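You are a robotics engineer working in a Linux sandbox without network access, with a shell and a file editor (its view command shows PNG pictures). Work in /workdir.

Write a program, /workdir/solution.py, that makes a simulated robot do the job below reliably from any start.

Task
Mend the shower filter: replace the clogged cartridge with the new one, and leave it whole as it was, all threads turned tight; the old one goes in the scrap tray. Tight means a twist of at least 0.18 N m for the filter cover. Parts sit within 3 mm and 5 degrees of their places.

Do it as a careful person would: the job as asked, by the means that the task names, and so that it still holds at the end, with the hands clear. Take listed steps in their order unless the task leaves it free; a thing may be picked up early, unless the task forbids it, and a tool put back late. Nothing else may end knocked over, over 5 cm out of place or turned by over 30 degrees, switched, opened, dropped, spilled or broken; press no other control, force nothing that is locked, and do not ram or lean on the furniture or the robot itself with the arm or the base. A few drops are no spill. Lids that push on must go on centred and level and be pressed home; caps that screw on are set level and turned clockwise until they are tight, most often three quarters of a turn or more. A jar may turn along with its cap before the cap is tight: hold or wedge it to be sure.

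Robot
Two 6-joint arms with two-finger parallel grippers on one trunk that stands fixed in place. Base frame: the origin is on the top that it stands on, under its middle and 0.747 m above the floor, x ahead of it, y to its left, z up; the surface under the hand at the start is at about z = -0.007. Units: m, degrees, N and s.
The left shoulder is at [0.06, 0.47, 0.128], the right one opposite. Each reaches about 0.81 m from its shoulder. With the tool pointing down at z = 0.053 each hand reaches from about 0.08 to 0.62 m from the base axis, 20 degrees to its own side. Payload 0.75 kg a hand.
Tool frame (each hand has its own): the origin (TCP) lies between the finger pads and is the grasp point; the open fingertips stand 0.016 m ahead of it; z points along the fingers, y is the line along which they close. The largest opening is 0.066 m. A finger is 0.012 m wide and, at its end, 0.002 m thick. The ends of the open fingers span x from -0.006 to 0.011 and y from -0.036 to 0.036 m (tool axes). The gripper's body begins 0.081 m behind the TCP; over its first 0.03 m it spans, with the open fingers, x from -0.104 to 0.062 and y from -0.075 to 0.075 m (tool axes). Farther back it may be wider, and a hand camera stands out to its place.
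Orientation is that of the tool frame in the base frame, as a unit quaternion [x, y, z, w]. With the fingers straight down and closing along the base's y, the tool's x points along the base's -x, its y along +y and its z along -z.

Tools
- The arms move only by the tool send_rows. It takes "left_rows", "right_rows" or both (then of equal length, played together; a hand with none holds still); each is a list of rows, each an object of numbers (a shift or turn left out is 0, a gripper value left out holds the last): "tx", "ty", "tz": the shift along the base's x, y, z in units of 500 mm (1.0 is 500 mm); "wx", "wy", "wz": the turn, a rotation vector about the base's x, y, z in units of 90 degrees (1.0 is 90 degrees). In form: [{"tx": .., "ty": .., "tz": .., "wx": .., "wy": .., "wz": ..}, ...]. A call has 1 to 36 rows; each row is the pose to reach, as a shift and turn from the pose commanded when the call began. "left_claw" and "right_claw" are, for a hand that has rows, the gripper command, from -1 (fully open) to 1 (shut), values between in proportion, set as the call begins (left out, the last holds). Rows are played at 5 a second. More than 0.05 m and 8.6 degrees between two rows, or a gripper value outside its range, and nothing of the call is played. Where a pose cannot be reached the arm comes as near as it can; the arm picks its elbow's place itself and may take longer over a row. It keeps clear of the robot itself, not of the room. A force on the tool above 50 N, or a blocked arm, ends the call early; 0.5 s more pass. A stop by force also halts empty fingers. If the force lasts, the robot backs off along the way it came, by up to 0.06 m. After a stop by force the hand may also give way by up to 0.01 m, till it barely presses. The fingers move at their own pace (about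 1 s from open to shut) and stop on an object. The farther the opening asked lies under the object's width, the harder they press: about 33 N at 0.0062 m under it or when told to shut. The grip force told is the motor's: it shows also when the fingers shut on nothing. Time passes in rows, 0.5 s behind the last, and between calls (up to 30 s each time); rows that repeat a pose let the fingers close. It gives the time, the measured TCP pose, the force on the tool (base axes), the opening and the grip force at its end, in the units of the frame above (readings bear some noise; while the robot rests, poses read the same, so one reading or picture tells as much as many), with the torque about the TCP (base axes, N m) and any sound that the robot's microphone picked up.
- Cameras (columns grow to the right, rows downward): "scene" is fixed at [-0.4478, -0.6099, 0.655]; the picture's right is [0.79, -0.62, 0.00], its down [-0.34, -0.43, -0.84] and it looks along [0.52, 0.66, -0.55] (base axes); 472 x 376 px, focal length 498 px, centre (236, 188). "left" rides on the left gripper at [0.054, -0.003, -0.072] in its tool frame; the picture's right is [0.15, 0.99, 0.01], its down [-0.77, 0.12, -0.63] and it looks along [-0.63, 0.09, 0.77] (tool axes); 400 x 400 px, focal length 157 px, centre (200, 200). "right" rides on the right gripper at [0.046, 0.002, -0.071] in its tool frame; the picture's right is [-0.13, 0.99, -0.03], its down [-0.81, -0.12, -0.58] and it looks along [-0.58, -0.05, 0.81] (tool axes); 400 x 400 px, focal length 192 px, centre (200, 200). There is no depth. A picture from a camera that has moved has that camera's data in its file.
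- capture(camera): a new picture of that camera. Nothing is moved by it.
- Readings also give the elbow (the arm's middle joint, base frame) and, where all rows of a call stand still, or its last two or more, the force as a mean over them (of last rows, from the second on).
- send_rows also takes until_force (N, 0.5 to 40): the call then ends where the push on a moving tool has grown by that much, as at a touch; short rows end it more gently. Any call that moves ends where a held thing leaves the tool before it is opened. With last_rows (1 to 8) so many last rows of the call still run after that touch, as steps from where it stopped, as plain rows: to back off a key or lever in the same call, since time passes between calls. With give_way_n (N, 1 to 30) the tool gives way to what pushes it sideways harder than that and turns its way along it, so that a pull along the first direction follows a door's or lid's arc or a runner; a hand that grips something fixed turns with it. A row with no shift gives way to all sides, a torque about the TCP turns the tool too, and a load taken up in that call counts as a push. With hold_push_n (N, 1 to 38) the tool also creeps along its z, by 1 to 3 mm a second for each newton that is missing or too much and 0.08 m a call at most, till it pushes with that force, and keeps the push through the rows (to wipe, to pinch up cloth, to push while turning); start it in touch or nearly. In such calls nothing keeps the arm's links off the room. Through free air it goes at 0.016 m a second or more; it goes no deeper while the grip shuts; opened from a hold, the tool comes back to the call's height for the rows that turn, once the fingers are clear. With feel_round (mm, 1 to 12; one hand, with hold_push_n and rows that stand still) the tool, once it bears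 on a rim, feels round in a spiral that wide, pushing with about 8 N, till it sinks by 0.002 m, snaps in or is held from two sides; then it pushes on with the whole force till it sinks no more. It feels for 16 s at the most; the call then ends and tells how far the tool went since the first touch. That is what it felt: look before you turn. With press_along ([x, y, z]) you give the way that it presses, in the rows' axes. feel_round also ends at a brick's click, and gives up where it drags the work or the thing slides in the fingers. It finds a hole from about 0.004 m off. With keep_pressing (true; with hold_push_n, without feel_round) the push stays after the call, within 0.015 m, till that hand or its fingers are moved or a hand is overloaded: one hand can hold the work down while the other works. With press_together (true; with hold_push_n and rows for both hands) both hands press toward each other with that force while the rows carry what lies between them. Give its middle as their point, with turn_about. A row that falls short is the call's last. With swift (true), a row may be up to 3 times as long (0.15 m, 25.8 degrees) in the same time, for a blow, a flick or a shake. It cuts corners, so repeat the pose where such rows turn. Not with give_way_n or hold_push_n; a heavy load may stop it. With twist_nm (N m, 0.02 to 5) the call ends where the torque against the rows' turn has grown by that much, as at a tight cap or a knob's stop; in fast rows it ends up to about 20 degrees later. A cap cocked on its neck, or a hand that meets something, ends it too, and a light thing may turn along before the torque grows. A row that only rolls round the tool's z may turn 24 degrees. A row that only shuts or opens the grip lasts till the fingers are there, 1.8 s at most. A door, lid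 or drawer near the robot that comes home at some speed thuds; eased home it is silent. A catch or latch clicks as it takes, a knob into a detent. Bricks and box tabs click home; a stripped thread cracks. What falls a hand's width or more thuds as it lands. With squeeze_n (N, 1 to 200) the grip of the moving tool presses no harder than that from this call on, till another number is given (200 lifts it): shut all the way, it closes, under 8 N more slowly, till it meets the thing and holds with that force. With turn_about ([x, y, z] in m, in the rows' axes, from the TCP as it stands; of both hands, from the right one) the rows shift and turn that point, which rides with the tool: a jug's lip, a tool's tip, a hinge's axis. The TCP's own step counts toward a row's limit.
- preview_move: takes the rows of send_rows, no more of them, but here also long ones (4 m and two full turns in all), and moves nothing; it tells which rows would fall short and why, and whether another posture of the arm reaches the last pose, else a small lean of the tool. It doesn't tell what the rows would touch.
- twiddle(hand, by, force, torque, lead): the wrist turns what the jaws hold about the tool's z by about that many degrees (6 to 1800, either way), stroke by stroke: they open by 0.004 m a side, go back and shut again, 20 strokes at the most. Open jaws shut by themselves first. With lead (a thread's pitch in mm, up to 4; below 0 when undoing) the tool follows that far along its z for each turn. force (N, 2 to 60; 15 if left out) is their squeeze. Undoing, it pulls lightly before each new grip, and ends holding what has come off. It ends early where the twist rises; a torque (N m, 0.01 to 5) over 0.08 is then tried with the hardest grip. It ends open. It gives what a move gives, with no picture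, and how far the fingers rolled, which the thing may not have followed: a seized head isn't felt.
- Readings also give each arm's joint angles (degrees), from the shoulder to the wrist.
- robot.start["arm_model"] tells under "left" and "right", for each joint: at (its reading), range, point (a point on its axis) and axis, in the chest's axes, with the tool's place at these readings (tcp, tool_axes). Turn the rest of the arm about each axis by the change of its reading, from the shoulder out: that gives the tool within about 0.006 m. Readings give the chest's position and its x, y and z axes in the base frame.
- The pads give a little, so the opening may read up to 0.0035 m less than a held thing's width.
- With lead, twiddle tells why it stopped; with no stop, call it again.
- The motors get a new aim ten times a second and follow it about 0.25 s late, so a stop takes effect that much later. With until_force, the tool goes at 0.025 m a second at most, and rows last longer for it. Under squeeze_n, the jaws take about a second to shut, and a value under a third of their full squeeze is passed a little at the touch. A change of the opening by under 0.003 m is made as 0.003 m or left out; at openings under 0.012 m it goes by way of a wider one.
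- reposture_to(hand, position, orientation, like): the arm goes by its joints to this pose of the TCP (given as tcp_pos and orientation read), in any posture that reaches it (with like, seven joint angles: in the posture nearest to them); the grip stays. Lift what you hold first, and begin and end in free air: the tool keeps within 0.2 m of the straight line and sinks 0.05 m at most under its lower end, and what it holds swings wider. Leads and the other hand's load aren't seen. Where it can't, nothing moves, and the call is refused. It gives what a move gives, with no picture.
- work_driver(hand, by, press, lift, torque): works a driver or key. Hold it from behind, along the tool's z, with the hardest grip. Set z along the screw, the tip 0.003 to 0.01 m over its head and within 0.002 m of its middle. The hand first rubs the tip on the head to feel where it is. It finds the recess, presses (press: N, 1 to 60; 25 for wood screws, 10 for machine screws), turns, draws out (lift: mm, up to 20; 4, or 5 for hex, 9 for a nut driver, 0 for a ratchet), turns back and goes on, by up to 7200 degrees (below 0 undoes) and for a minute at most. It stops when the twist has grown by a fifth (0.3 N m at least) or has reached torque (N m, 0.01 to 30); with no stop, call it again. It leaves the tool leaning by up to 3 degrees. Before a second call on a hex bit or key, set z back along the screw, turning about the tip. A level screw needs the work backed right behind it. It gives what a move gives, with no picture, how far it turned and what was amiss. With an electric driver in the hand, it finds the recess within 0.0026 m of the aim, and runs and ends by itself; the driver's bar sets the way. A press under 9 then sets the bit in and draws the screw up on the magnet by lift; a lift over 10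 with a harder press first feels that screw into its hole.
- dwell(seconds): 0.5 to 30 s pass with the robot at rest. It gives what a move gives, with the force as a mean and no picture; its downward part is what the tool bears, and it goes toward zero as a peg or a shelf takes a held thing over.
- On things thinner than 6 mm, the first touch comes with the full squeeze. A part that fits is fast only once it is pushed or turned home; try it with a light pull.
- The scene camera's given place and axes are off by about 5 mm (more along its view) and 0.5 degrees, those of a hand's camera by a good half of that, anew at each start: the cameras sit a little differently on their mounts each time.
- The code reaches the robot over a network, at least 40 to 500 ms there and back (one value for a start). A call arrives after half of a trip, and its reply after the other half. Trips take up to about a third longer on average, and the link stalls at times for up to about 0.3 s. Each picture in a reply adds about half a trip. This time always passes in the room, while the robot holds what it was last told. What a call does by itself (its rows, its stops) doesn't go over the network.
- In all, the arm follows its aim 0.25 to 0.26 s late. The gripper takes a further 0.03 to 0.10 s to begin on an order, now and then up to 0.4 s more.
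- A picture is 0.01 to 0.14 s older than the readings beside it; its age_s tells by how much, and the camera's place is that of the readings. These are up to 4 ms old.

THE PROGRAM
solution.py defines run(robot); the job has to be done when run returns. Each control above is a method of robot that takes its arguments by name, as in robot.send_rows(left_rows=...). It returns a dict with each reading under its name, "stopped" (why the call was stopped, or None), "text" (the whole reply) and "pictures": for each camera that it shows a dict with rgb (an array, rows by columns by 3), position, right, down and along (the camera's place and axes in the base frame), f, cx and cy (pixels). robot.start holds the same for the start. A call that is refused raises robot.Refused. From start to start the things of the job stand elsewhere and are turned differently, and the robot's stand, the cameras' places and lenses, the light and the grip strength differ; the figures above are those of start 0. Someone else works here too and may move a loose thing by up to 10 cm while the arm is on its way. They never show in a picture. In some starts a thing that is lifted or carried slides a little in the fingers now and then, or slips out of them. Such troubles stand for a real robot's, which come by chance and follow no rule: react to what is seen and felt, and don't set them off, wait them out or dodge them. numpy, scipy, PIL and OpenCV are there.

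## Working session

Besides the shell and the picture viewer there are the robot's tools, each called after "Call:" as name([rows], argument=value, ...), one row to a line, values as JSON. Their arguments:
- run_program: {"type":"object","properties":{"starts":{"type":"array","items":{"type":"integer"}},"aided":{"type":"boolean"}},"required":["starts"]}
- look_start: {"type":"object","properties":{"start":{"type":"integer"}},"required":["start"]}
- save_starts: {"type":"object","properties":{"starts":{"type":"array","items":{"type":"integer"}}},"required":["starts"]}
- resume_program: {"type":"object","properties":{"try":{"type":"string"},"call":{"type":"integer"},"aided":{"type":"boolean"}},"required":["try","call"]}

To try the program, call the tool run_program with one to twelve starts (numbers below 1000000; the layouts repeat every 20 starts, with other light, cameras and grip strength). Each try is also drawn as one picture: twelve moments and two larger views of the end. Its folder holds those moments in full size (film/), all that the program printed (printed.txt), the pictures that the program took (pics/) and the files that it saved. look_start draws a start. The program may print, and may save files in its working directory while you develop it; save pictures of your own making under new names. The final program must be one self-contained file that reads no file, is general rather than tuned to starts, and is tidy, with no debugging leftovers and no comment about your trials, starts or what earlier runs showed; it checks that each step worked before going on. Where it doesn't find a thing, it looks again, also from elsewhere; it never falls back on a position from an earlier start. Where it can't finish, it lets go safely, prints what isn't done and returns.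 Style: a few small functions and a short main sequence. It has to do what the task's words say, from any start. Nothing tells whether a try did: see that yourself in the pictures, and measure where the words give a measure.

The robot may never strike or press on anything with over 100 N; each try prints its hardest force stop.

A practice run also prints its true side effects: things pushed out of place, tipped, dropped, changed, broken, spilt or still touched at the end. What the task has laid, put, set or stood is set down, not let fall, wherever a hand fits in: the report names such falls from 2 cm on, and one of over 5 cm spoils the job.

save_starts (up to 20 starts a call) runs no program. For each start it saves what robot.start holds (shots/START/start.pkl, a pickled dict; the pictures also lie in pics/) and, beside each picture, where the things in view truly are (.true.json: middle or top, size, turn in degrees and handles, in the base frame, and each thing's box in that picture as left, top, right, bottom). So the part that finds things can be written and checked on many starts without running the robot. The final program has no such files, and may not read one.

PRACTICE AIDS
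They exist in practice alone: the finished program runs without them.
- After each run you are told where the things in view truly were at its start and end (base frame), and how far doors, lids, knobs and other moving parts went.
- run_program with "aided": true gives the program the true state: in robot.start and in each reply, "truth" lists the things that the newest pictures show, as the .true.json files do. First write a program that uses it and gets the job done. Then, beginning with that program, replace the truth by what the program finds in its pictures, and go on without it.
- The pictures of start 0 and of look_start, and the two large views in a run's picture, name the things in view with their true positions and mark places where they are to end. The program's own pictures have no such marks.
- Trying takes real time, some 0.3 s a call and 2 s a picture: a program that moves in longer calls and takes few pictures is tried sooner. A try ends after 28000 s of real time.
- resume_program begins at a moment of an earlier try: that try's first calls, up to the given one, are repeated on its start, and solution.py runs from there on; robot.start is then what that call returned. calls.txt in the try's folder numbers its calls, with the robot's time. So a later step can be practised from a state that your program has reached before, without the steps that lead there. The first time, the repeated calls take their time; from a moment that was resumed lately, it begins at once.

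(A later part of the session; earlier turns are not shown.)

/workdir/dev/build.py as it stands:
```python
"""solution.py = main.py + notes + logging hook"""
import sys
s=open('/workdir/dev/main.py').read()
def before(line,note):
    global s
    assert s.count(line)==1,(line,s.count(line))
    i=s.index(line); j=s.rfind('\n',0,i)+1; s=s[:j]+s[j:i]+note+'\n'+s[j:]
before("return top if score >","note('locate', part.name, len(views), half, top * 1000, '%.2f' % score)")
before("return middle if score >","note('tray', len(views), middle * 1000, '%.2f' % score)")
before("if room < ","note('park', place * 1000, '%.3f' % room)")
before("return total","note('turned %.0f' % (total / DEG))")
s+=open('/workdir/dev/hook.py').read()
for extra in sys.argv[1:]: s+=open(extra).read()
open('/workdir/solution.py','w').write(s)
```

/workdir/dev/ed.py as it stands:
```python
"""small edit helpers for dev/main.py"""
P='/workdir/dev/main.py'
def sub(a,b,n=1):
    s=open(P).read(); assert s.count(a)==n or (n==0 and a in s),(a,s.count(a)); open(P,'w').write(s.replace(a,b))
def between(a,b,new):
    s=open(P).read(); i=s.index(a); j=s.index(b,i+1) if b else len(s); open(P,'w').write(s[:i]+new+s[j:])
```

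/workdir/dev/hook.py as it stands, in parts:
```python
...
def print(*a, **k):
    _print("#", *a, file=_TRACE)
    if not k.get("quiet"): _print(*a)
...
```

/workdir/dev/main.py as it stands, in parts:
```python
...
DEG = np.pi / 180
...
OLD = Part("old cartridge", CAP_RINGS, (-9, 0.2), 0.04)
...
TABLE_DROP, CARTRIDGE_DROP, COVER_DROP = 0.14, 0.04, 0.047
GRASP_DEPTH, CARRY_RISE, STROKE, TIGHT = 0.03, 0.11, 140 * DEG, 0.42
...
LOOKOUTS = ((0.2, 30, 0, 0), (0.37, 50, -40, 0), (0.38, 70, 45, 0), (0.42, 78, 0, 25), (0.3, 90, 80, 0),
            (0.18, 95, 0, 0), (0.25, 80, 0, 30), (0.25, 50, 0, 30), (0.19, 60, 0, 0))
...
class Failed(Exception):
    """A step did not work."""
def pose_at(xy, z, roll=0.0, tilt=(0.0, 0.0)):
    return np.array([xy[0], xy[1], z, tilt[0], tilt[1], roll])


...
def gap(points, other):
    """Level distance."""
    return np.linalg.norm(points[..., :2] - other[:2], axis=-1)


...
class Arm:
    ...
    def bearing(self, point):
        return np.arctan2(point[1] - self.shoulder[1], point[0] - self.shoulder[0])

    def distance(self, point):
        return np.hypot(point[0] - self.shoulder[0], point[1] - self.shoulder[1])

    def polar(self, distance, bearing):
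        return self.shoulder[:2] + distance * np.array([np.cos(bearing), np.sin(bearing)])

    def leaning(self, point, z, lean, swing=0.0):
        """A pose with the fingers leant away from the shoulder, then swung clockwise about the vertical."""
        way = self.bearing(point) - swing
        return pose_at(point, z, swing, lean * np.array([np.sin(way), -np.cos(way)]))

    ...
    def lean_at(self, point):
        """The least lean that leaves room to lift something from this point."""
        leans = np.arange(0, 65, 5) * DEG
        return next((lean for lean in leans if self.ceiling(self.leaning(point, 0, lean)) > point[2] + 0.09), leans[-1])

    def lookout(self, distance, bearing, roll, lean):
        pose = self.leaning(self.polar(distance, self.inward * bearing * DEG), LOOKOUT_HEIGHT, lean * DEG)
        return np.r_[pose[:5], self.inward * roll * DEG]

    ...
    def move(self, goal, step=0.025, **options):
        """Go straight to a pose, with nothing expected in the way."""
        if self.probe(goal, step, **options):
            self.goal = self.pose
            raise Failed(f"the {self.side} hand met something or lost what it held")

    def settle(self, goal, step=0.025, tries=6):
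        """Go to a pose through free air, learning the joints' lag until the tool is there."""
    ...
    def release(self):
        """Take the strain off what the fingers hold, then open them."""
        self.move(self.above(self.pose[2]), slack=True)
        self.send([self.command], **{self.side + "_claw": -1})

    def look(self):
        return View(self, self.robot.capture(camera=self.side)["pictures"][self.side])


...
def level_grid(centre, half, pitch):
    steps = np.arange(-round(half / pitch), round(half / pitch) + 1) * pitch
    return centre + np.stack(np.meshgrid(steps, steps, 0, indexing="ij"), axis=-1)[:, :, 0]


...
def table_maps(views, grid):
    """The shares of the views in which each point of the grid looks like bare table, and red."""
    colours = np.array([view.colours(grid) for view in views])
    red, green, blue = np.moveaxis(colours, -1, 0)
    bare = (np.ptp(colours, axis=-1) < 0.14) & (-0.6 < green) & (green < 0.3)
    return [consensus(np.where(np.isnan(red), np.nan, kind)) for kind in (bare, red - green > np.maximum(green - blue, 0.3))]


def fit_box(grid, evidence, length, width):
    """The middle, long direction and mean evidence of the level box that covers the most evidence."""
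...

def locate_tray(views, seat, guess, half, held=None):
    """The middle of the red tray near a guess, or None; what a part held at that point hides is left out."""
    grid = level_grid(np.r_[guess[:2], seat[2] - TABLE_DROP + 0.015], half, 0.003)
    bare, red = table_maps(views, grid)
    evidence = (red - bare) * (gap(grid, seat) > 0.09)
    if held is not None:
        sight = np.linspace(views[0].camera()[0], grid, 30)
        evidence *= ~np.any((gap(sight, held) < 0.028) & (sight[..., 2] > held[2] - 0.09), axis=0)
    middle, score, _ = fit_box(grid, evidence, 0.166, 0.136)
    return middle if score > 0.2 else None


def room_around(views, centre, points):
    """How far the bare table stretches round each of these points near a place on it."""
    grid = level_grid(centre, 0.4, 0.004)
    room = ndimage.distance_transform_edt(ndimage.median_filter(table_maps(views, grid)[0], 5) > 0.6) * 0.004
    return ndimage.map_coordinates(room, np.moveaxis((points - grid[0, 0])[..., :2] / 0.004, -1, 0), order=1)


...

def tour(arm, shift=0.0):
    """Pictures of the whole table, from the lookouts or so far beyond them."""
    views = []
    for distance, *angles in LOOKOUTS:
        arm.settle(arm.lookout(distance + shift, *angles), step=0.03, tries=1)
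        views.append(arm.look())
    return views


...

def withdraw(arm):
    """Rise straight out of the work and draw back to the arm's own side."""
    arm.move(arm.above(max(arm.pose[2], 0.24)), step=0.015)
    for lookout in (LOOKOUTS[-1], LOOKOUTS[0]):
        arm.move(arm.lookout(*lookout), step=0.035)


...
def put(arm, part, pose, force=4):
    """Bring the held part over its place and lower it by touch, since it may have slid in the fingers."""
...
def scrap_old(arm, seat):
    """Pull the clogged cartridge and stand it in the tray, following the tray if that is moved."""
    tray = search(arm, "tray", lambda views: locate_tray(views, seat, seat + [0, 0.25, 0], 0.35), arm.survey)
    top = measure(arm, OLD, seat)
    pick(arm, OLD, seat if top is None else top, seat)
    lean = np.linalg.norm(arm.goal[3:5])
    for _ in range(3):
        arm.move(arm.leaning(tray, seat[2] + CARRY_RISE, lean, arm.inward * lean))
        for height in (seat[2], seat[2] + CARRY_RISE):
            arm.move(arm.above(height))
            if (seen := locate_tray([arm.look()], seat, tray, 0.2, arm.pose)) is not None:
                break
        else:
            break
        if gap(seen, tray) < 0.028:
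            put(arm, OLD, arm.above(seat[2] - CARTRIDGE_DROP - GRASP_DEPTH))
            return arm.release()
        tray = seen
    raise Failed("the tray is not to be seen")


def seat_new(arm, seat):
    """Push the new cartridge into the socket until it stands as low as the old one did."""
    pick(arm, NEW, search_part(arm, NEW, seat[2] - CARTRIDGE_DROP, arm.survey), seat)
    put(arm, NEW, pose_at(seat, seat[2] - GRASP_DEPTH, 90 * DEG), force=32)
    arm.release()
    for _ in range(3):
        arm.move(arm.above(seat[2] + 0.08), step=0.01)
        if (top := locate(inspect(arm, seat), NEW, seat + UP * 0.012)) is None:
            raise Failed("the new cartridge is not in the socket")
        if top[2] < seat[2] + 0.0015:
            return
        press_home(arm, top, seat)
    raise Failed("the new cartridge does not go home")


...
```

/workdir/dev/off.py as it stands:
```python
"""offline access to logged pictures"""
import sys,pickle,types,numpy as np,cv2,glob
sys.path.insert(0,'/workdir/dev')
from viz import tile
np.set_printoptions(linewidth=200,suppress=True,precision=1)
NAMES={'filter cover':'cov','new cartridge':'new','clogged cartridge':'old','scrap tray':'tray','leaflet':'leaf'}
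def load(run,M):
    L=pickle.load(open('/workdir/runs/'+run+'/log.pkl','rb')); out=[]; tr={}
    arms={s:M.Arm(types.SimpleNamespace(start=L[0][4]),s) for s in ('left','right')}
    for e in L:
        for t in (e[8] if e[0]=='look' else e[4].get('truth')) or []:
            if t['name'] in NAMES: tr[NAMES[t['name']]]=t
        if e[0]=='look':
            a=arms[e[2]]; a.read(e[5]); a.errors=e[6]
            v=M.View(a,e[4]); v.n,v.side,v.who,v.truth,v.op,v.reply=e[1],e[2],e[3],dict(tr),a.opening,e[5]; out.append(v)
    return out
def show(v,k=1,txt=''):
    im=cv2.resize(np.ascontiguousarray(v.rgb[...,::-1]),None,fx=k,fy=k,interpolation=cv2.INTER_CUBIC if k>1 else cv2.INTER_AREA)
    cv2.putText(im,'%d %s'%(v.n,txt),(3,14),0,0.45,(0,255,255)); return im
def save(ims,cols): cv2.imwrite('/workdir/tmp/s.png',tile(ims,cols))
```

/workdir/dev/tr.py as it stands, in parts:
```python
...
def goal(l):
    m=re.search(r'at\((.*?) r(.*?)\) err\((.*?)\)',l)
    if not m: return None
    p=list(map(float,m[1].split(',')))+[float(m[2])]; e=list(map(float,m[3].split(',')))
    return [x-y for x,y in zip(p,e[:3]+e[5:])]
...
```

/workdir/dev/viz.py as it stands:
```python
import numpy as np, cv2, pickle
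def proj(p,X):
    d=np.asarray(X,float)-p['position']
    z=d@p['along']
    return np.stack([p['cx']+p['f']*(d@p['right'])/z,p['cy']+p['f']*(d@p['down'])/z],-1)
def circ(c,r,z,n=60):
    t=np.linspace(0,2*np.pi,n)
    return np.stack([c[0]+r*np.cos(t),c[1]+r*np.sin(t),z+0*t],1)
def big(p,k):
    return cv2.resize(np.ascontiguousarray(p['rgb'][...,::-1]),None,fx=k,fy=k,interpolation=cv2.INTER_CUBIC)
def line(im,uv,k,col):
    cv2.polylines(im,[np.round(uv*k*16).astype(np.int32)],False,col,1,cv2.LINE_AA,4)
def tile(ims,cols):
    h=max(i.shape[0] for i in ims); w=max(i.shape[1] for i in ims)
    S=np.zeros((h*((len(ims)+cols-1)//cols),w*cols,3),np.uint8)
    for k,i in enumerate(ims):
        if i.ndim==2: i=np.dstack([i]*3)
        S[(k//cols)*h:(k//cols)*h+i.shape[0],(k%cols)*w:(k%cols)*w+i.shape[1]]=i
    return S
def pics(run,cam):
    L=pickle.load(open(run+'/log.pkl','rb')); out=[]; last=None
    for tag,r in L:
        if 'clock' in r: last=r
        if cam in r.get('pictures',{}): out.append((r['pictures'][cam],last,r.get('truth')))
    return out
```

Call:
run_program(starts=[33,34,35,36,37,38,39,56,59,55,54,53], aided=true)

```text
start 33: the program ran to its end; ended at 596 s after 314 calls; force stops 0; side effects: none; picture: runs/025_start33/film.png
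truly, at the start (base frame, m): new cartridge middle [0.174, -0.028, 0.048], turned -15.0 degrees; filter cover middle [0.108, -0.077, 0.098], turned -84.0 degrees; clogged cartridge middle [0.108, -0.077, 0.089], turned -84.0 degrees; scrap top [0.127, 0.216, 0.001], turned -86.0 degrees; leaflet middle [0.394, -0.118, 0.138], turned -87.0 degrees; scrap tray middle [0.127, 0.216, 0.012], turned -86.0 degrees; cross handle middle [0.338, -0.508, 0.006], turned -19.0 degrees
truly, at the end (base frame, m): new cartridge middle [0.108, -0.077, 0.089], turned -127.0 degrees; filter cover middle [0.108, -0.077, 0.098], turned -9.0 degrees; clogged cartridge middle [0.126, 0.214, 0.052], turned -65.0 degrees; scrap top [0.127, 0.216, 0.001], turned -86.0 degrees; cross handle middle [0.338, -0.508, 0.006], turned -19.0 degrees; scrap tray middle [0.127, 0.216, 0.012], turned -86.0 degrees; leaflet middle [0.394, -0.118, 0.138], turned -87.0 degrees; tape measure middle [0.483, -0.559, 0.031], turned -142.0 degrees
Done: the new cartridge is in, the cover is tight and the old cartridge is in the tray.

start 34: the program ran to its end; ended at 520 s after 302 calls; force stops 0; side effects: none; picture: runs/025_start34/film.png
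truly, at the start (base frame, m): new cartridge middle [0.323, -0.209, 0.039], turned -47.0 degrees; filter cover middle [0.175, -0.022, 0.084], turned -95.0 degrees; clogged cartridge middle [0.175, -0.022, 0.076], turned -95.0 degrees; scrap top [0.279, 0.247, -0.003], turned -90.0 degrees; leaflet middle [0.507, 0.084, 0.129], turned -94.0 degrees; scrap tray middle [0.279, 0.247, 0.01], turned -90.0 degrees; cross handle middle [0.284, -0.369, 0.002], turned -31.0 degrees
truly, at the end (base frame, m): new cartridge middle [0.175, -0.022, 0.076], turned -136.0 degrees; filter cover middle [0.175, -0.022, 0.084], turned 111.0 degrees; clogged cartridge middle [0.288, 0.247, 0.043], turned -121.0 degrees; scrap top [0.279, 0.247, -0.003], turned -90.0 degrees; cross handle middle [0.284, -0.369, 0.002], turned -31.0 degrees; scrap tray middle [0.279, 0.247, 0.01], turned -90.0 degrees; tape measure middle [0.468, -0.56, 0.024], turned -63.0 degrees
Done: the new cartridge is in, the cover is tight and the old cartridge is in the tray.

start 35: the program ran to its end; ended at 600 s after 342 calls; force stops 0; side effects: none; picture: runs/025_start35/film.png
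truly, at the start (base frame, m): new cartridge middle [0.103, -0.263, 0.04], turned 28.0 degrees; filter cover middle [0.162, -0.04, 0.088], turned -87.0 degrees; clogged cartridge middle [0.162, -0.04, 0.079], turned -87.0 degrees; scrap top [0.195, 0.272, -0.005], turned -103.0 degrees; leaflet middle [0.471, 0.086, 0.125], turned -79.0 degrees; cross handle middle [0.275, -0.433, 0.0], turned 16.0 degrees; scrap tray middle [0.195, 0.272, 0.007], turned -103.0 degrees
truly, at the end (base frame, m): new cartridge middle [0.163, -0.04, 0.079], turned -62.0 degrees; filter cover middle [0.162, -0.04, 0.088], turned 58.0 degrees; clogged cartridge middle [0.197, 0.271, 0.044], turned 25.0 degrees; scrap top [0.195, 0.272, -0.005], turned -103.0 degrees; cross handle middle [0.275, -0.433, 0.0], turned 16.0 degrees; scrap tray middle [0.195, 0.272, 0.007], turned -103.0 degrees; leaflet middle [0.471, 0.086, 0.125], turned -79.0 degrees
Done: the new cartridge is in, the cover is tight and the old cartridge is in the tray.

start 36: the program ran to its end; ended at 619 s after 334 calls; force stops 0; side effects: none; picture: runs/025_start36/film.png
truly, at the start (base frame, m): new cartridge middle [0.288, -0.201, 0.044], turned -17.0 degrees; filter cover middle [0.176, -0.211, 0.09], turned -14.0 degrees; clogged cartridge middle [0.176, -0.211, 0.081], turned -102.0 degrees; scrap top [0.312, 0.051, 0.001], turned -87.0 degrees; leaflet middle [0.461, -0.343, 0.137], turned -94.0 degrees
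truly, at the end (base frame, m): new cartridge middle [0.288, -0.201, 0.044], turned -17.0 degrees; filter cover middle [0.006, -0.14, 0.041], turned 93.0 degrees; clogged cartridge middle [0.343, 0.047, 0.048], turned -32.0 degrees; scrap top [0.312, 0.051, 0.001], turned -87.0 degrees; leaflet middle [0.461, -0.343, 0.137], turned -94.0 degrees; cross handle middle [0.27, -0.645, 0.006], turned 6.0 degrees
Trying again: the tray is not to be seen.
Trying again: the old cartridge is not to be seen.
Not done: old cartridge into the tray, new cartridge in, cover on and tight (the old cartridge is not to be seen).

start 37: the program ran to its end; ended at 702 s after 361 calls; force stops 0; side effects: none; picture: runs/025_start37/film.png
truly, at the start (base frame, m): new cartridge middle [0.267, -0.168, 0.042], turned 5.0 degrees; filter cover middle [0.151, -0.135, 0.092], turned -78.0 degrees; clogged cartridge middle [0.151, -0.135, 0.083], turned -78.0 degrees; scrap top [0.13, 0.18, -0.005], turned -71.0 degrees; leaflet middle [0.435, -0.19, 0.123], turned -81.0 degrees; cross handle middle [0.411, -0.492, 0.0], turned -4.0 degrees
truly, at the end (base frame, m): new cartridge middle [0.151, -0.136, 0.083], turned -111.0 degrees; filter cover middle [0.151, -0.135, 0.092], turned -80.0 degrees; clogged cartridge middle [0.131, 0.175, 0.046], turned -48.0 degrees; scrap top [0.13, 0.18, -0.005], turned -71.0 degrees; leaflet middle [0.435, -0.19, 0.123], turned -81.0 degrees; cross handle middle [0.411, -0.492, 0.0], turned -4.0 degrees; scrap tray middle [0.13, 0.18, 0.007], turned -71.0 degrees
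Done: the new cartridge is in, the cover is tight and the old cartridge is in the tray.

start 38: the program ran to its end; ended at 543 s after 327 calls; force stops 0; side effects: none; picture: runs/025_start38/film.png
truly, at the start (base frame, m): new cartridge middle [0.061, -0.287, 0.046], turned -92.0 degrees; filter cover middle [0.095, -0.117, 0.094], turned 25.0 degrees; clogged cartridge middle [0.095, -0.117, 0.085], turned -88.0 degrees; scrap top [0.156, 0.173, 0.001], turned -90.0 degrees; leaflet middle [0.327, -0.193, 0.136], turned -101.0 degrees; cross handle middle [0.287, -0.499, 0.006], turned -22.0 degrees; tape measure middle [0.488, -0.615, 0.029], turned -99.0 degrees
truly, at the end (base frame, m): new cartridge middle [0.095, -0.116, 0.085], turned 127.0 degrees; filter cover middle [0.095, -0.117, 0.093], turned 171.0 degrees; clogged cartridge middle [0.157, 0.169, 0.05], turned -53.0 degrees; scrap top [0.156, 0.173, 0.001], turned -90.0 degrees; leaflet middle [0.327, -0.193, 0.136], turned -101.0 degrees; cross handle middle [0.287, -0.499, 0.006], turned -22.0 degrees; scrap tray middle [0.156, 0.173, 0.012], turned -90.0 degrees
Done: the new cartridge is in, the cover is tight and the old cartridge is in the tray.

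start 39: the program ran to its end; ended at 585 s after 326 calls; force stops 0; side effects: none; picture: runs/025_start39/film.png
truly, at the start (base frame, m): new cartridge middle [-0.001, -0.187, 0.04], turned -84.0 degrees; filter cover middle [0.112, -0.117, 0.085], turned -90.0 degrees; clogged cartridge middle [0.112, -0.117, 0.077], turned -90.0 degrees; scrap top [0.176, 0.17, -0.002], turned -84.0 degrees; leaflet middle [0.316, -0.243, 0.134], turned -90.0 degrees; cross handle middle [0.296, -0.519, 0.003], turned 11.0 degrees
truly, at the end (base frame, m): new cartridge middle [0.112, -0.118, 0.077], turned 135.0 degrees; filter cover middle [0.112, -0.117, 0.085], turned 158.0 degrees; clogged cartridge middle [0.179, 0.167, 0.044], turned -55.0 degrees; scrap top [0.176, 0.17, -0.002], turned -84.0 degrees; leaflet middle [0.316, -0.243, 0.134], turned -90.0 degrees; cross handle middle [0.296, -0.519, 0.003], turned 11.0 degrees; scrap tray middle [0.176, 0.17, 0.01], turned -84.0 degrees
Done: the new cartridge is in, the cover is tight and the old cartridge is in the tray.

start 56: the program ran to its end; ended at 679 s after 405 calls; force stops 0; side effects: none; picture: runs/025_start56/film.png
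truly, at the start (base frame, m): new cartridge middle [0.288, -0.201, 0.044], turned -17.0 degrees; filter cover middle [0.176, -0.211, 0.09], turned -14.0 degrees; clogged cartridge middle [0.176, -0.211, 0.081], turned -102.0 degrees; scrap top [0.312, 0.051, 0.001], turned -87.0 degrees; leaflet middle [0.461, -0.343, 0.137], turned -94.0 degrees; cross handle middle [0.27, -0.645, 0.006], turned 6.0 degrees
truly, at the end (base frame, m): new cartridge middle [0.176, -0.212, 0.081], turned -121.0 degrees; filter cover middle [0.176, -0.211, 0.09], turned -108.0 degrees; clogged cartridge middle [0.323, 0.04, 0.048], turned -86.0 degrees; scrap top [0.312, 0.051, 0.001], turned -87.0 degrees; leaflet middle [0.461, -0.343, 0.137], turned -94.0 degrees; cross handle middle [0.27, -0.645, 0.006], turned 6.0 degrees
Trying again: the tray is not to be seen.
Done: the new cartridge is in, the cover is tight and the old cartridge is in the tray.

start 59: the program ran to its end; ended at 574 s after 332 calls; force stops 0; side effects: none; picture: runs/025_start59/film.png
truly, at the start (base frame, m): new cartridge middle [-0.001, -0.187, 0.04], turned -84.0 degrees; filter cover middle [0.112, -0.117, 0.085], turned -90.0 degrees; clogged cartridge middle [0.112, -0.117, 0.077], turned -90.0 degrees; scrap top [0.176, 0.17, -0.002], turned -84.0 degrees; leaflet middle [0.316, -0.243, 0.134], turned -90.0 degrees; cross handle middle [0.296, -0.519, 0.003], turned 11.0 degrees; tape measure middle [0.514, -0.678, 0.028], turned -118.0 degrees; scrap tray middle [0.176, 0.17, 0.01], turned -84.0 degrees
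truly, at the end (base frame, m): new cartridge middle [0.113, -0.118, 0.077], turned 119.0 degrees; filter cover middle [0.112, -0.117, 0.085], turned -180.0 degrees; clogged cartridge middle [0.176, 0.17, 0.044], turned -53.0 degrees; scrap top [0.177, 0.169, -0.002], turned -84.0 degrees; leaflet middle [0.316, -0.243, 0.134], turned -90.0 degrees; cross handle middle [0.296, -0.519, 0.003], turned 11.0 degrees; scrap tray middle [0.177, 0.169, 0.01], turned -84.0 degrees
Done: the new cartridge is in, the cover is tight and the old cartridge is in the tray.

start 55: the program ran to its end; ended at 588 s after 328 calls; force stops 0; side effects: none; picture: runs/025_start55/film.png
truly, at the start (base frame, m): new cartridge middle [0.103, -0.263, 0.04], turned 28.0 degrees; filter cover middle [0.162, -0.04, 0.088], turned -87.0 degrees; clogged cartridge middle [0.162, -0.04, 0.079], turned -87.0 degrees; scrap top [0.195, 0.272, -0.005], turned -103.0 degrees; leaflet middle [0.471, 0.086, 0.125], turned -79.0 degrees; cross handle middle [0.275, -0.433, 0.0], turned 16.0 degrees; scrap tray middle [0.195, 0.272, 0.007], turned -103.0 degrees; tape measure middle [0.52, -0.615, 0.027], turned -143.0 degrees
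truly, at the end (base frame, m): new cartridge middle [0.162, -0.04, 0.079], turned -65.0 degrees; filter cover middle [0.162, -0.04, 0.088], turned 72.0 degrees; clogged cartridge middle [0.195, 0.27, 0.044], turned -138.0 degrees; scrap top [0.195, 0.272, -0.005], turned -103.0 degrees; cross handle middle [0.275, -0.433, 0.0], turned 16.0 degrees; scrap tray middle [0.195, 0.272, 0.007], turned -103.0 degrees; leaflet middle [0.471, 0.086, 0.125], turned -79.0 degrees
Done: the new cartridge is in, the cover is tight and the old cartridge is in the tray.

start 54: the program ran to its end; ended at 653 s after 315 calls; force stops 0; side effects: none; picture: runs/025_start54/film.png
truly, at the start (base frame, m): new cartridge middle [0.323, -0.209, 0.039], turned -47.0 degrees; filter cover middle [0.175, -0.022, 0.084], turned -95.0 degrees; clogged cartridge middle [0.175, -0.022, 0.076], turned -95.0 degrees; scrap top [0.279, 0.247, -0.003], turned -90.0 degrees; leaflet middle [0.507, 0.084, 0.129], turned -94.0 degrees; scrap tray middle [0.279, 0.247, 0.01], turned -90.0 degrees; cross handle middle [0.284, -0.369, 0.002], turned -31.0 degrees
truly, at the end (base frame, m): new cartridge middle [0.175, -0.022, 0.076], turned -150.0 degrees; filter cover middle [0.175, -0.022, 0.084], turned -123.0 degrees; clogged cartridge middle [0.288, 0.244, 0.043], turned -137.0 degrees; scrap top [0.279, 0.247, -0.003], turned -90.0 degrees; cross handle middle [0.284, -0.369, 0.002], turned -31.0 degrees; scrap tray middle [0.279, 0.247, 0.01], turned -90.0 degrees; tape measure middle [0.468, -0.56, 0.024], turned -63.0 degrees
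Done: the new cartridge is in, the cover is tight and the old cartridge is in the tray.

start 53: the program ran to its end; ended at 523 s after 312 calls; force stops 0; side effects: none; picture: runs/025_start53/film.png
truly, at the start (base frame, m): new cartridge middle [0.174, -0.028, 0.048], turned -15.0 degrees; filter cover middle [0.108, -0.077, 0.098], turned -84.0 degrees; clogged cartridge middle [0.108, -0.077, 0.089], turned -84.0 degrees; scrap top [0.127, 0.216, 0.001], turned -86.0 degrees; leaflet middle [0.394, -0.118, 0.138], turned -87.0 degrees; scrap tray middle [0.127, 0.216, 0.012], turned -86.0 degrees; cross handle middle [0.338, -0.508, 0.006], turned -19.0 degrees
truly, at the end (base frame, m): new cartridge middle [0.108, -0.077, 0.089], turned -126.0 degrees; filter cover middle [0.108, -0.077, 0.098], turned -13.0 degrees; clogged cartridge middle [0.128, 0.212, 0.052], turned -65.0 degrees; scrap top [0.127, 0.216, 0.001], turned -86.0 degrees; cross handle middle [0.338, -0.508, 0.006], turned -19.0 degrees; scrap tray middle [0.127, 0.216, 0.012], turned -86.0 degrees; leaflet middle [0.394, -0.118, 0.138], turned -87.0 degrees; tape measure middle [0.483, -0.559, 0.031], turned -142.0 degrees
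Done: the new cartridge is in, the cover is tight and the old cartridge is in the tray.
```

```bash
cd /workdir && grep -n "# tray\|# Trying\|# locate old" runs/025_start36/trace.txt runs/025_start56/trace.txt; python3 dev/slides.py runs/025_*; cat > tmp/a.py <<'E'
import sys; sys.path.insert(0,'dev')
from off import *; import main as M
ims=[]
for r in ('025_start36','025_start56'):
    V=load(r,M); ims+=[show(v,1,r) for v in V if v.who.endswith('scrap_old')][:3]
save(ims,3)
E
python3 tmp/a.py
```

```text
runs/025_start36/trace.txt:115:# tray 9 [305.   34.5   2.7] 0.97
runs/025_start36/trace.txt:124:# locate old cartridge 4 0.04 [ 157.5 -218.   125.7] 0.67
runs/025_start36/trace.txt:133:# locate old cartridge 4 0.04 [ 157.5 -217.5  125.7] 0.72
runs/025_start36/trace.txt:140:# locate old cartridge 1 0.04 [ 157.5 -217.5  125.7] 0.67
runs/025_start36/trace.txt:159:# tray 1 [341.   37.5   2.7] 0.24
runs/025_start36/trace.txt:163:# tray 1 [314.   19.5   2.7] 0.12
runs/025_start36/trace.txt:166:# tray 1 [536.  -13.5   2.7] 0.00
runs/025_start36/trace.txt:167:# Trying again: the tray is not to be seen.
runs/025_start36/trace.txt:221:# tray 9 [308.   31.5   2.7] 0.97
runs/025_start36/trace.txt:230:# locate old cartridge 4 0.04 [ 173.5 -187.   118.7] 0.14
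runs/025_start36/trace.txt:239:# locate old cartridge 4 0.04 [ 171.  -185.5  119.7] 0.13
runs/025_start36/trace.txt:264:# locate old cartridge 9 0.32 [318.   44.  107.7] 0.31
runs/025_start36/trace.txt:283:# locate old cartridge 9 0.32 [ 400.  -404.   114.3] 0.28
runs/025_start36/trace.txt:284:# Trying again: the old cartridge is not to be seen.
runs/025_start36/trace.txt:290:# tray 9 [305.   37.5   2.7] 0.97
runs/025_start36/trace.txt:299:# locate old cartridge 4 0.04 [ 171.  -184.   119.7] 0.13
runs/025_start36/trace.txt:308:# locate old cartridge 4 0.04 [ 173.  -189.5  113.7] 0.14
runs/025_start36/trace.txt:333:# locate old cartridge 9 0.32 [318.   42.  107.7] 0.27
runs/025_start36/trace.txt:352:# locate old cartridge 9 0.32 [318.   42.  107.7] 0.26
runs/025_start56/trace.txt:110:# tray 9 [308.   31.5   2.7] 0.97
runs/025_start56/trace.txt:119:# locate old cartridge 4 0.04 [ 157.5 -217.5  126.7] 0.65
runs/025_start56/trace.txt:128:# locate old cartridge 4 0.04 [ 157.5 -218.5  125.7] 0.70
runs/025_start56/trace.txt:137:# locate old cartridge 1 0.04 [ 157.  -216.   125.7] 0.67
runs/025_start56/trace.txt:156:# tray 1 [341.   31.5   2.7] 0.27
runs/025_start56/trace.txt:160:# tray 1 [317.   19.5   2.7] 0.15
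runs/025_start56/trace.txt:163:# tray 1 [266.   40.5   2.7] 0.00
runs/025_start56/trace.txt:164:# Trying again: the tray is not to be seen.
runs/025_start56/trace.txt:197:# tray 9 [308.   31.5   2.7] 0.97
runs/025_start56/trace.txt:206:# locate old cartridge 4 0.04 [ 173.5 -191.   115.7] 0.14
runs/025_start56/trace.txt:215:# locate old cartridge 4 0.04 [ 173.  -192.   111.7] 0.14
runs/025_start56/trace.txt:240:# locate old cartridge 9 0.32 [324.   38.  107.7] 0.38
runs/025_start56/trace.txt:249:# locate old cartridge 4 0.04 [335.   32.   91.7] 0.75
runs/025_start56/trace.txt:255:# locate old cartridge 1 0.04 [336.   31.   91.7] 0.73
runs/025_start56/trace.txt:263:# tray 1 [299.   52.5   2.7] 0.61
025_start33 148 old slid 32>28 t0>0; 282 cov slid 14>14 t4>0
025_start34 
025_start35 154 old slid 19>24 t2>0; 155 old slid 24>30 t0>0
025_start36 205 old LOST 9mm t0
025_start37 265 cov moved 81mm t0; 266 cov moved 10mm t0
025_start38 171 tray slid 68>65 t0>0
025_start39 170 old slid 18>22 t1>0; 174 tray slid 63>60 t0>0
025_start53 89 cov slid 20>27 t0>2
025_start54 169 tray slid 66>60 t0>0
025_start55 230 new slid 16>12 t0>0; 231 new slid 12>9 t0>0
025_start56 143 old slid 28>32 t2>1; 144 old slid 32>31 t1>5; 262 tray slid 60>56 t0>0
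025_start59 176 tray slid 63>59 t0>0; 177 tray slid 59>56 t0>0; 226 new slid 16>16 t5>9; 229 new slid 16>16 t8>3
```

View /workdir/tmp/s.png

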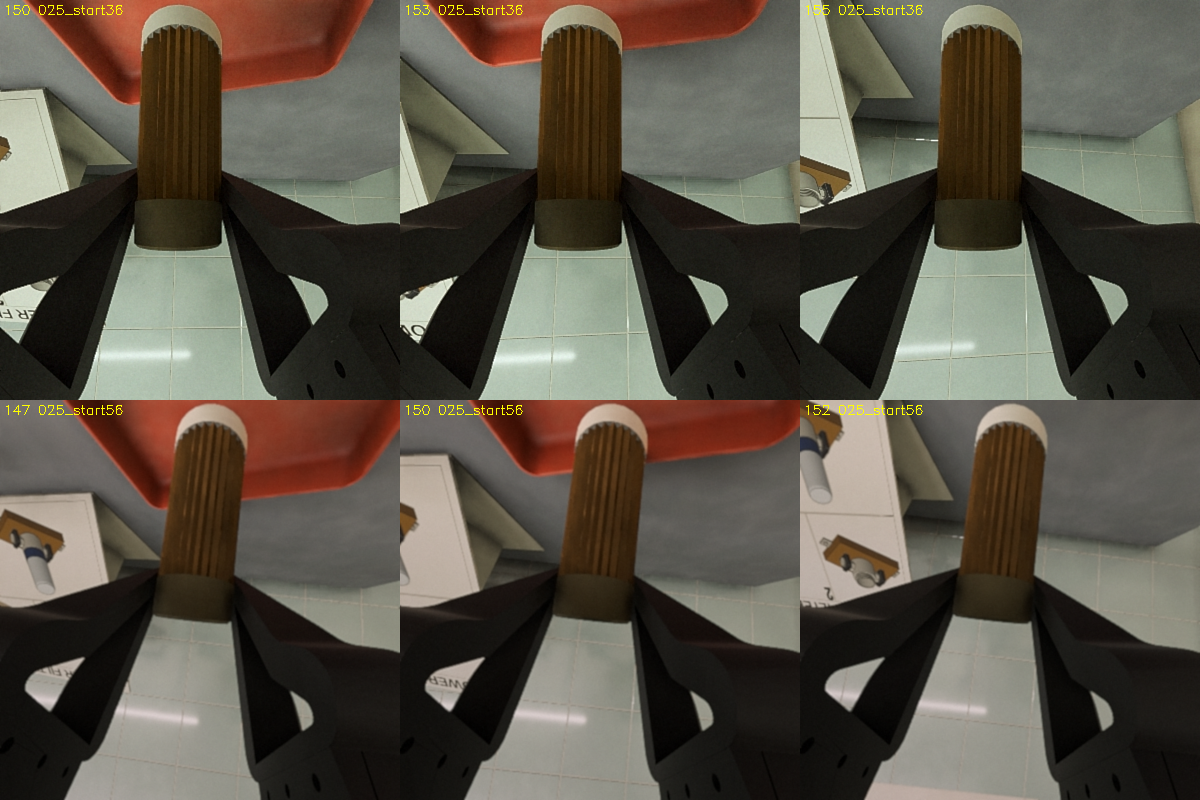

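```bash
cd /workdir && cat > tmp/e.py <<'E'
import sys; sys.path.insert(0,'dev')
from ed import *
between("def locate_tray(","def room_around(",'''def locate_tray(views, seat, guess, half):
    """The middle of the red tray near a guess, or None."""
    grid = level_grid(np.r_[guess[:2], seat[2] - TABLE_DROP + 0.015], half, 0.003)
    bare, red = table_maps(views, grid)
    middle, score, _ = fit_box(grid, (red - bare) * (gap(grid, seat) > 0.09), 0.166, 0.136)
    return middle if score > 0.2 else None


''')
between("def tour(","def withdraw(",'''def look_from(arm, poses):
    views = []
    for pose in poses:
        arm.settle(pose, step=0.03, tries=1)
        views.append(arm.look())
    return views


def tour(arm, shift=0.0):
    """Pictures of the whole table, from the lookouts or so far beyond them."""
    return look_from(arm, [arm.lookout(distance + shift, *angles) for distance, *angles in LOOKOUTS])


def inspect(arm, point):
    """Close pictures of a point from several sides."""
    poses, lean = [], arm.lean_at(point)
    for back, roll in ((0.07, 0), (0, -110), (0, 0), (0, 110)):
        xy = arm.polar(max(arm.distance(point) - 0.085 * np.sin(lean) - back, 0.16), arm.bearing(point))
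        poses.append(np.r_[arm.leaning(xy, point[2] + 0.085 * np.cos(lean), lean)[:5], roll * DEG])
    return look_from(arm, poses)


''')
between("    lean = np.linalg.norm(arm.goal[3:5])\n    for _ in range(3):","def seat_new(",'''    lean, height = np.linalg.norm(arm.goal[3:5]), seat[2] + CARRY_RISE
    views = look_from(arm, [pose_at(tray, height, roll * arm.inward * DEG) for roll in (-30, 45)])
    arm.move(arm.leaning(tray, height, lean, arm.inward * lean))
    if (tray := locate_tray(views, seat, tray, 0.2)) is None:
        raise Failed("the tray is not to be seen")
    put(arm, OLD, arm.leaning(tray, seat[2] - CARTRIDGE_DROP - GRASP_DEPTH, lean, arm.inward * lean))
    arm.release()


''')
E
python3 tmp/e.py && python3 dev/build.py
cat > tmp/a.py <<'E'
import sys; sys.path.insert(0,'dev')
from off import *; import main as M
import itertools
for r in ('014_start16','014_start4','014_start8','014_start5','014_start3','014_start0'):
    V=load(r,M)
    print(r,[(k[0][0],k[1][-22:],[v.n for v in g][0]) for k,g in itertools.groupby(V,lambda v:(v.side,v.who))][-6:])
    print({k:(np.array(t['centre'])*1000,t['yaw'],t['tilt']) for k,t in V[-1].truth.items() if k in('old','new','cov')})
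print(V[-1].truth['cov'])
E
python3 tmp/a.py
```

```text
014_start16 [('l', 'ap_old/measure/inspect', 158), ('l', '_old/pick/take/inspect', 166), ('l', 'pt/scrap_old/pick/take', 176), ('l', 'ap_old/measure/inspect', 196), ('l', '_old/pick/take/inspect', 204), ('l', 'earch_part/search/tour', 218)]
{'new': (array([ 288., -201.,   44.]), -17.0, 0), 'cov': (array([   6., -144.,   41.]), 94.0, 0), 'old': (array([  86., -107.,   16.]), -67.0, 90)}
014_start4 [('l', 'ap_old/measure/inspect', 167), ('l', '_old/pick/take/inspect', 175), ('l', 'earch_part/search/tour', 188), ('l', 'ap_old/measure/inspect', 229), ('l', '_old/pick/take/inspect', 237), ('l', 'earch_part/search/tour', 250)]
{'new': (array([  95., -181.,   43.]), 101.0, 0), 'cov': (array([ 392., -257.,   40.]), 49.0, 0), 'old': (array([174., 132.,  14.]), -8.0, 90)}
014_start8 [('l', 'ap_old/measure/inspect', 172), ('l', '_old/pick/take/inspect', 180), ('l', 'earch_part/search/tour', 193), ('l', 'ap_old/measure/inspect', 234), ('l', '_old/pick/take/inspect', 242), ('l', 'earch_part/search/tour', 255)]
{'new': (array([ 124., -153.,   45.]), -7.0, 0), 'cov': (array([ 299., -344.,   42.]), -132.0, 0), 'old': (array([130.,  54.,  16.]), -150.0, 90)}
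014_start5 [('r', '_new/pick/take/inspect', 177), ('r', 'mpt/seat_new/pick/take', 187), ('r', '_new/pick/take/inspect', 209), ('r', 'earch_part/search/tour', 222), ('r', '_new/pick/take/inspect', 263), ('r', 'earch_part/search/tour', 276)]
{'new': (array([ 339., -305.,   12.]), 80.0, 90), 'cov': (array([ 126., -204.,   40.]), 64.0, 0), 'old': (array([366., 216.,  48.]), -37.0, 0)}
014_start3 [('r', 'over/pick/take/inspect', 270), ('r', '/refit_cover/pick/take', 281), ('r', 'over/pick/take/inspect', 305), ('r', 'earch_part/search/tour', 318), ('r', 'over/pick/take/inspect', 359), ('r', 'earch_part/search/tour', 372)]
{'new': (array([  93., -153.,   91.]), 0.0, 0), 'cov': (array([ 240., -350.,   24.]), -168.0, 91), 'old': (array([184., 127.,  52.]), -48.0, 0)}
014_start0 [('r', 'over/pick/take/inspect', 260), ('r', '/refit_cover/pick/take', 270), ('r', 'over/pick/take/inspect', 294), ('r', 'earch_part/search/tour', 308), ('r', 'over/pick/take/inspect', 349), ('r', 'earch_part/search/tour', 363)]
{'new': (array([100., -53.,  89.]), -45.0, 0), 'cov': (array([ 417., -255.,   23.]), 104.0, 91), 'old': (array([151., 251.,  50.]), -72.0, 0)}
{'name': 'filter cover', 'centre': [0.417, -0.255, 0.023], 'size': [0.059, 0.059, 0.099], 'yaw': 104.0, 'tilt': 91, 'foot_top_z': [-0.02, 0.065]}
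```

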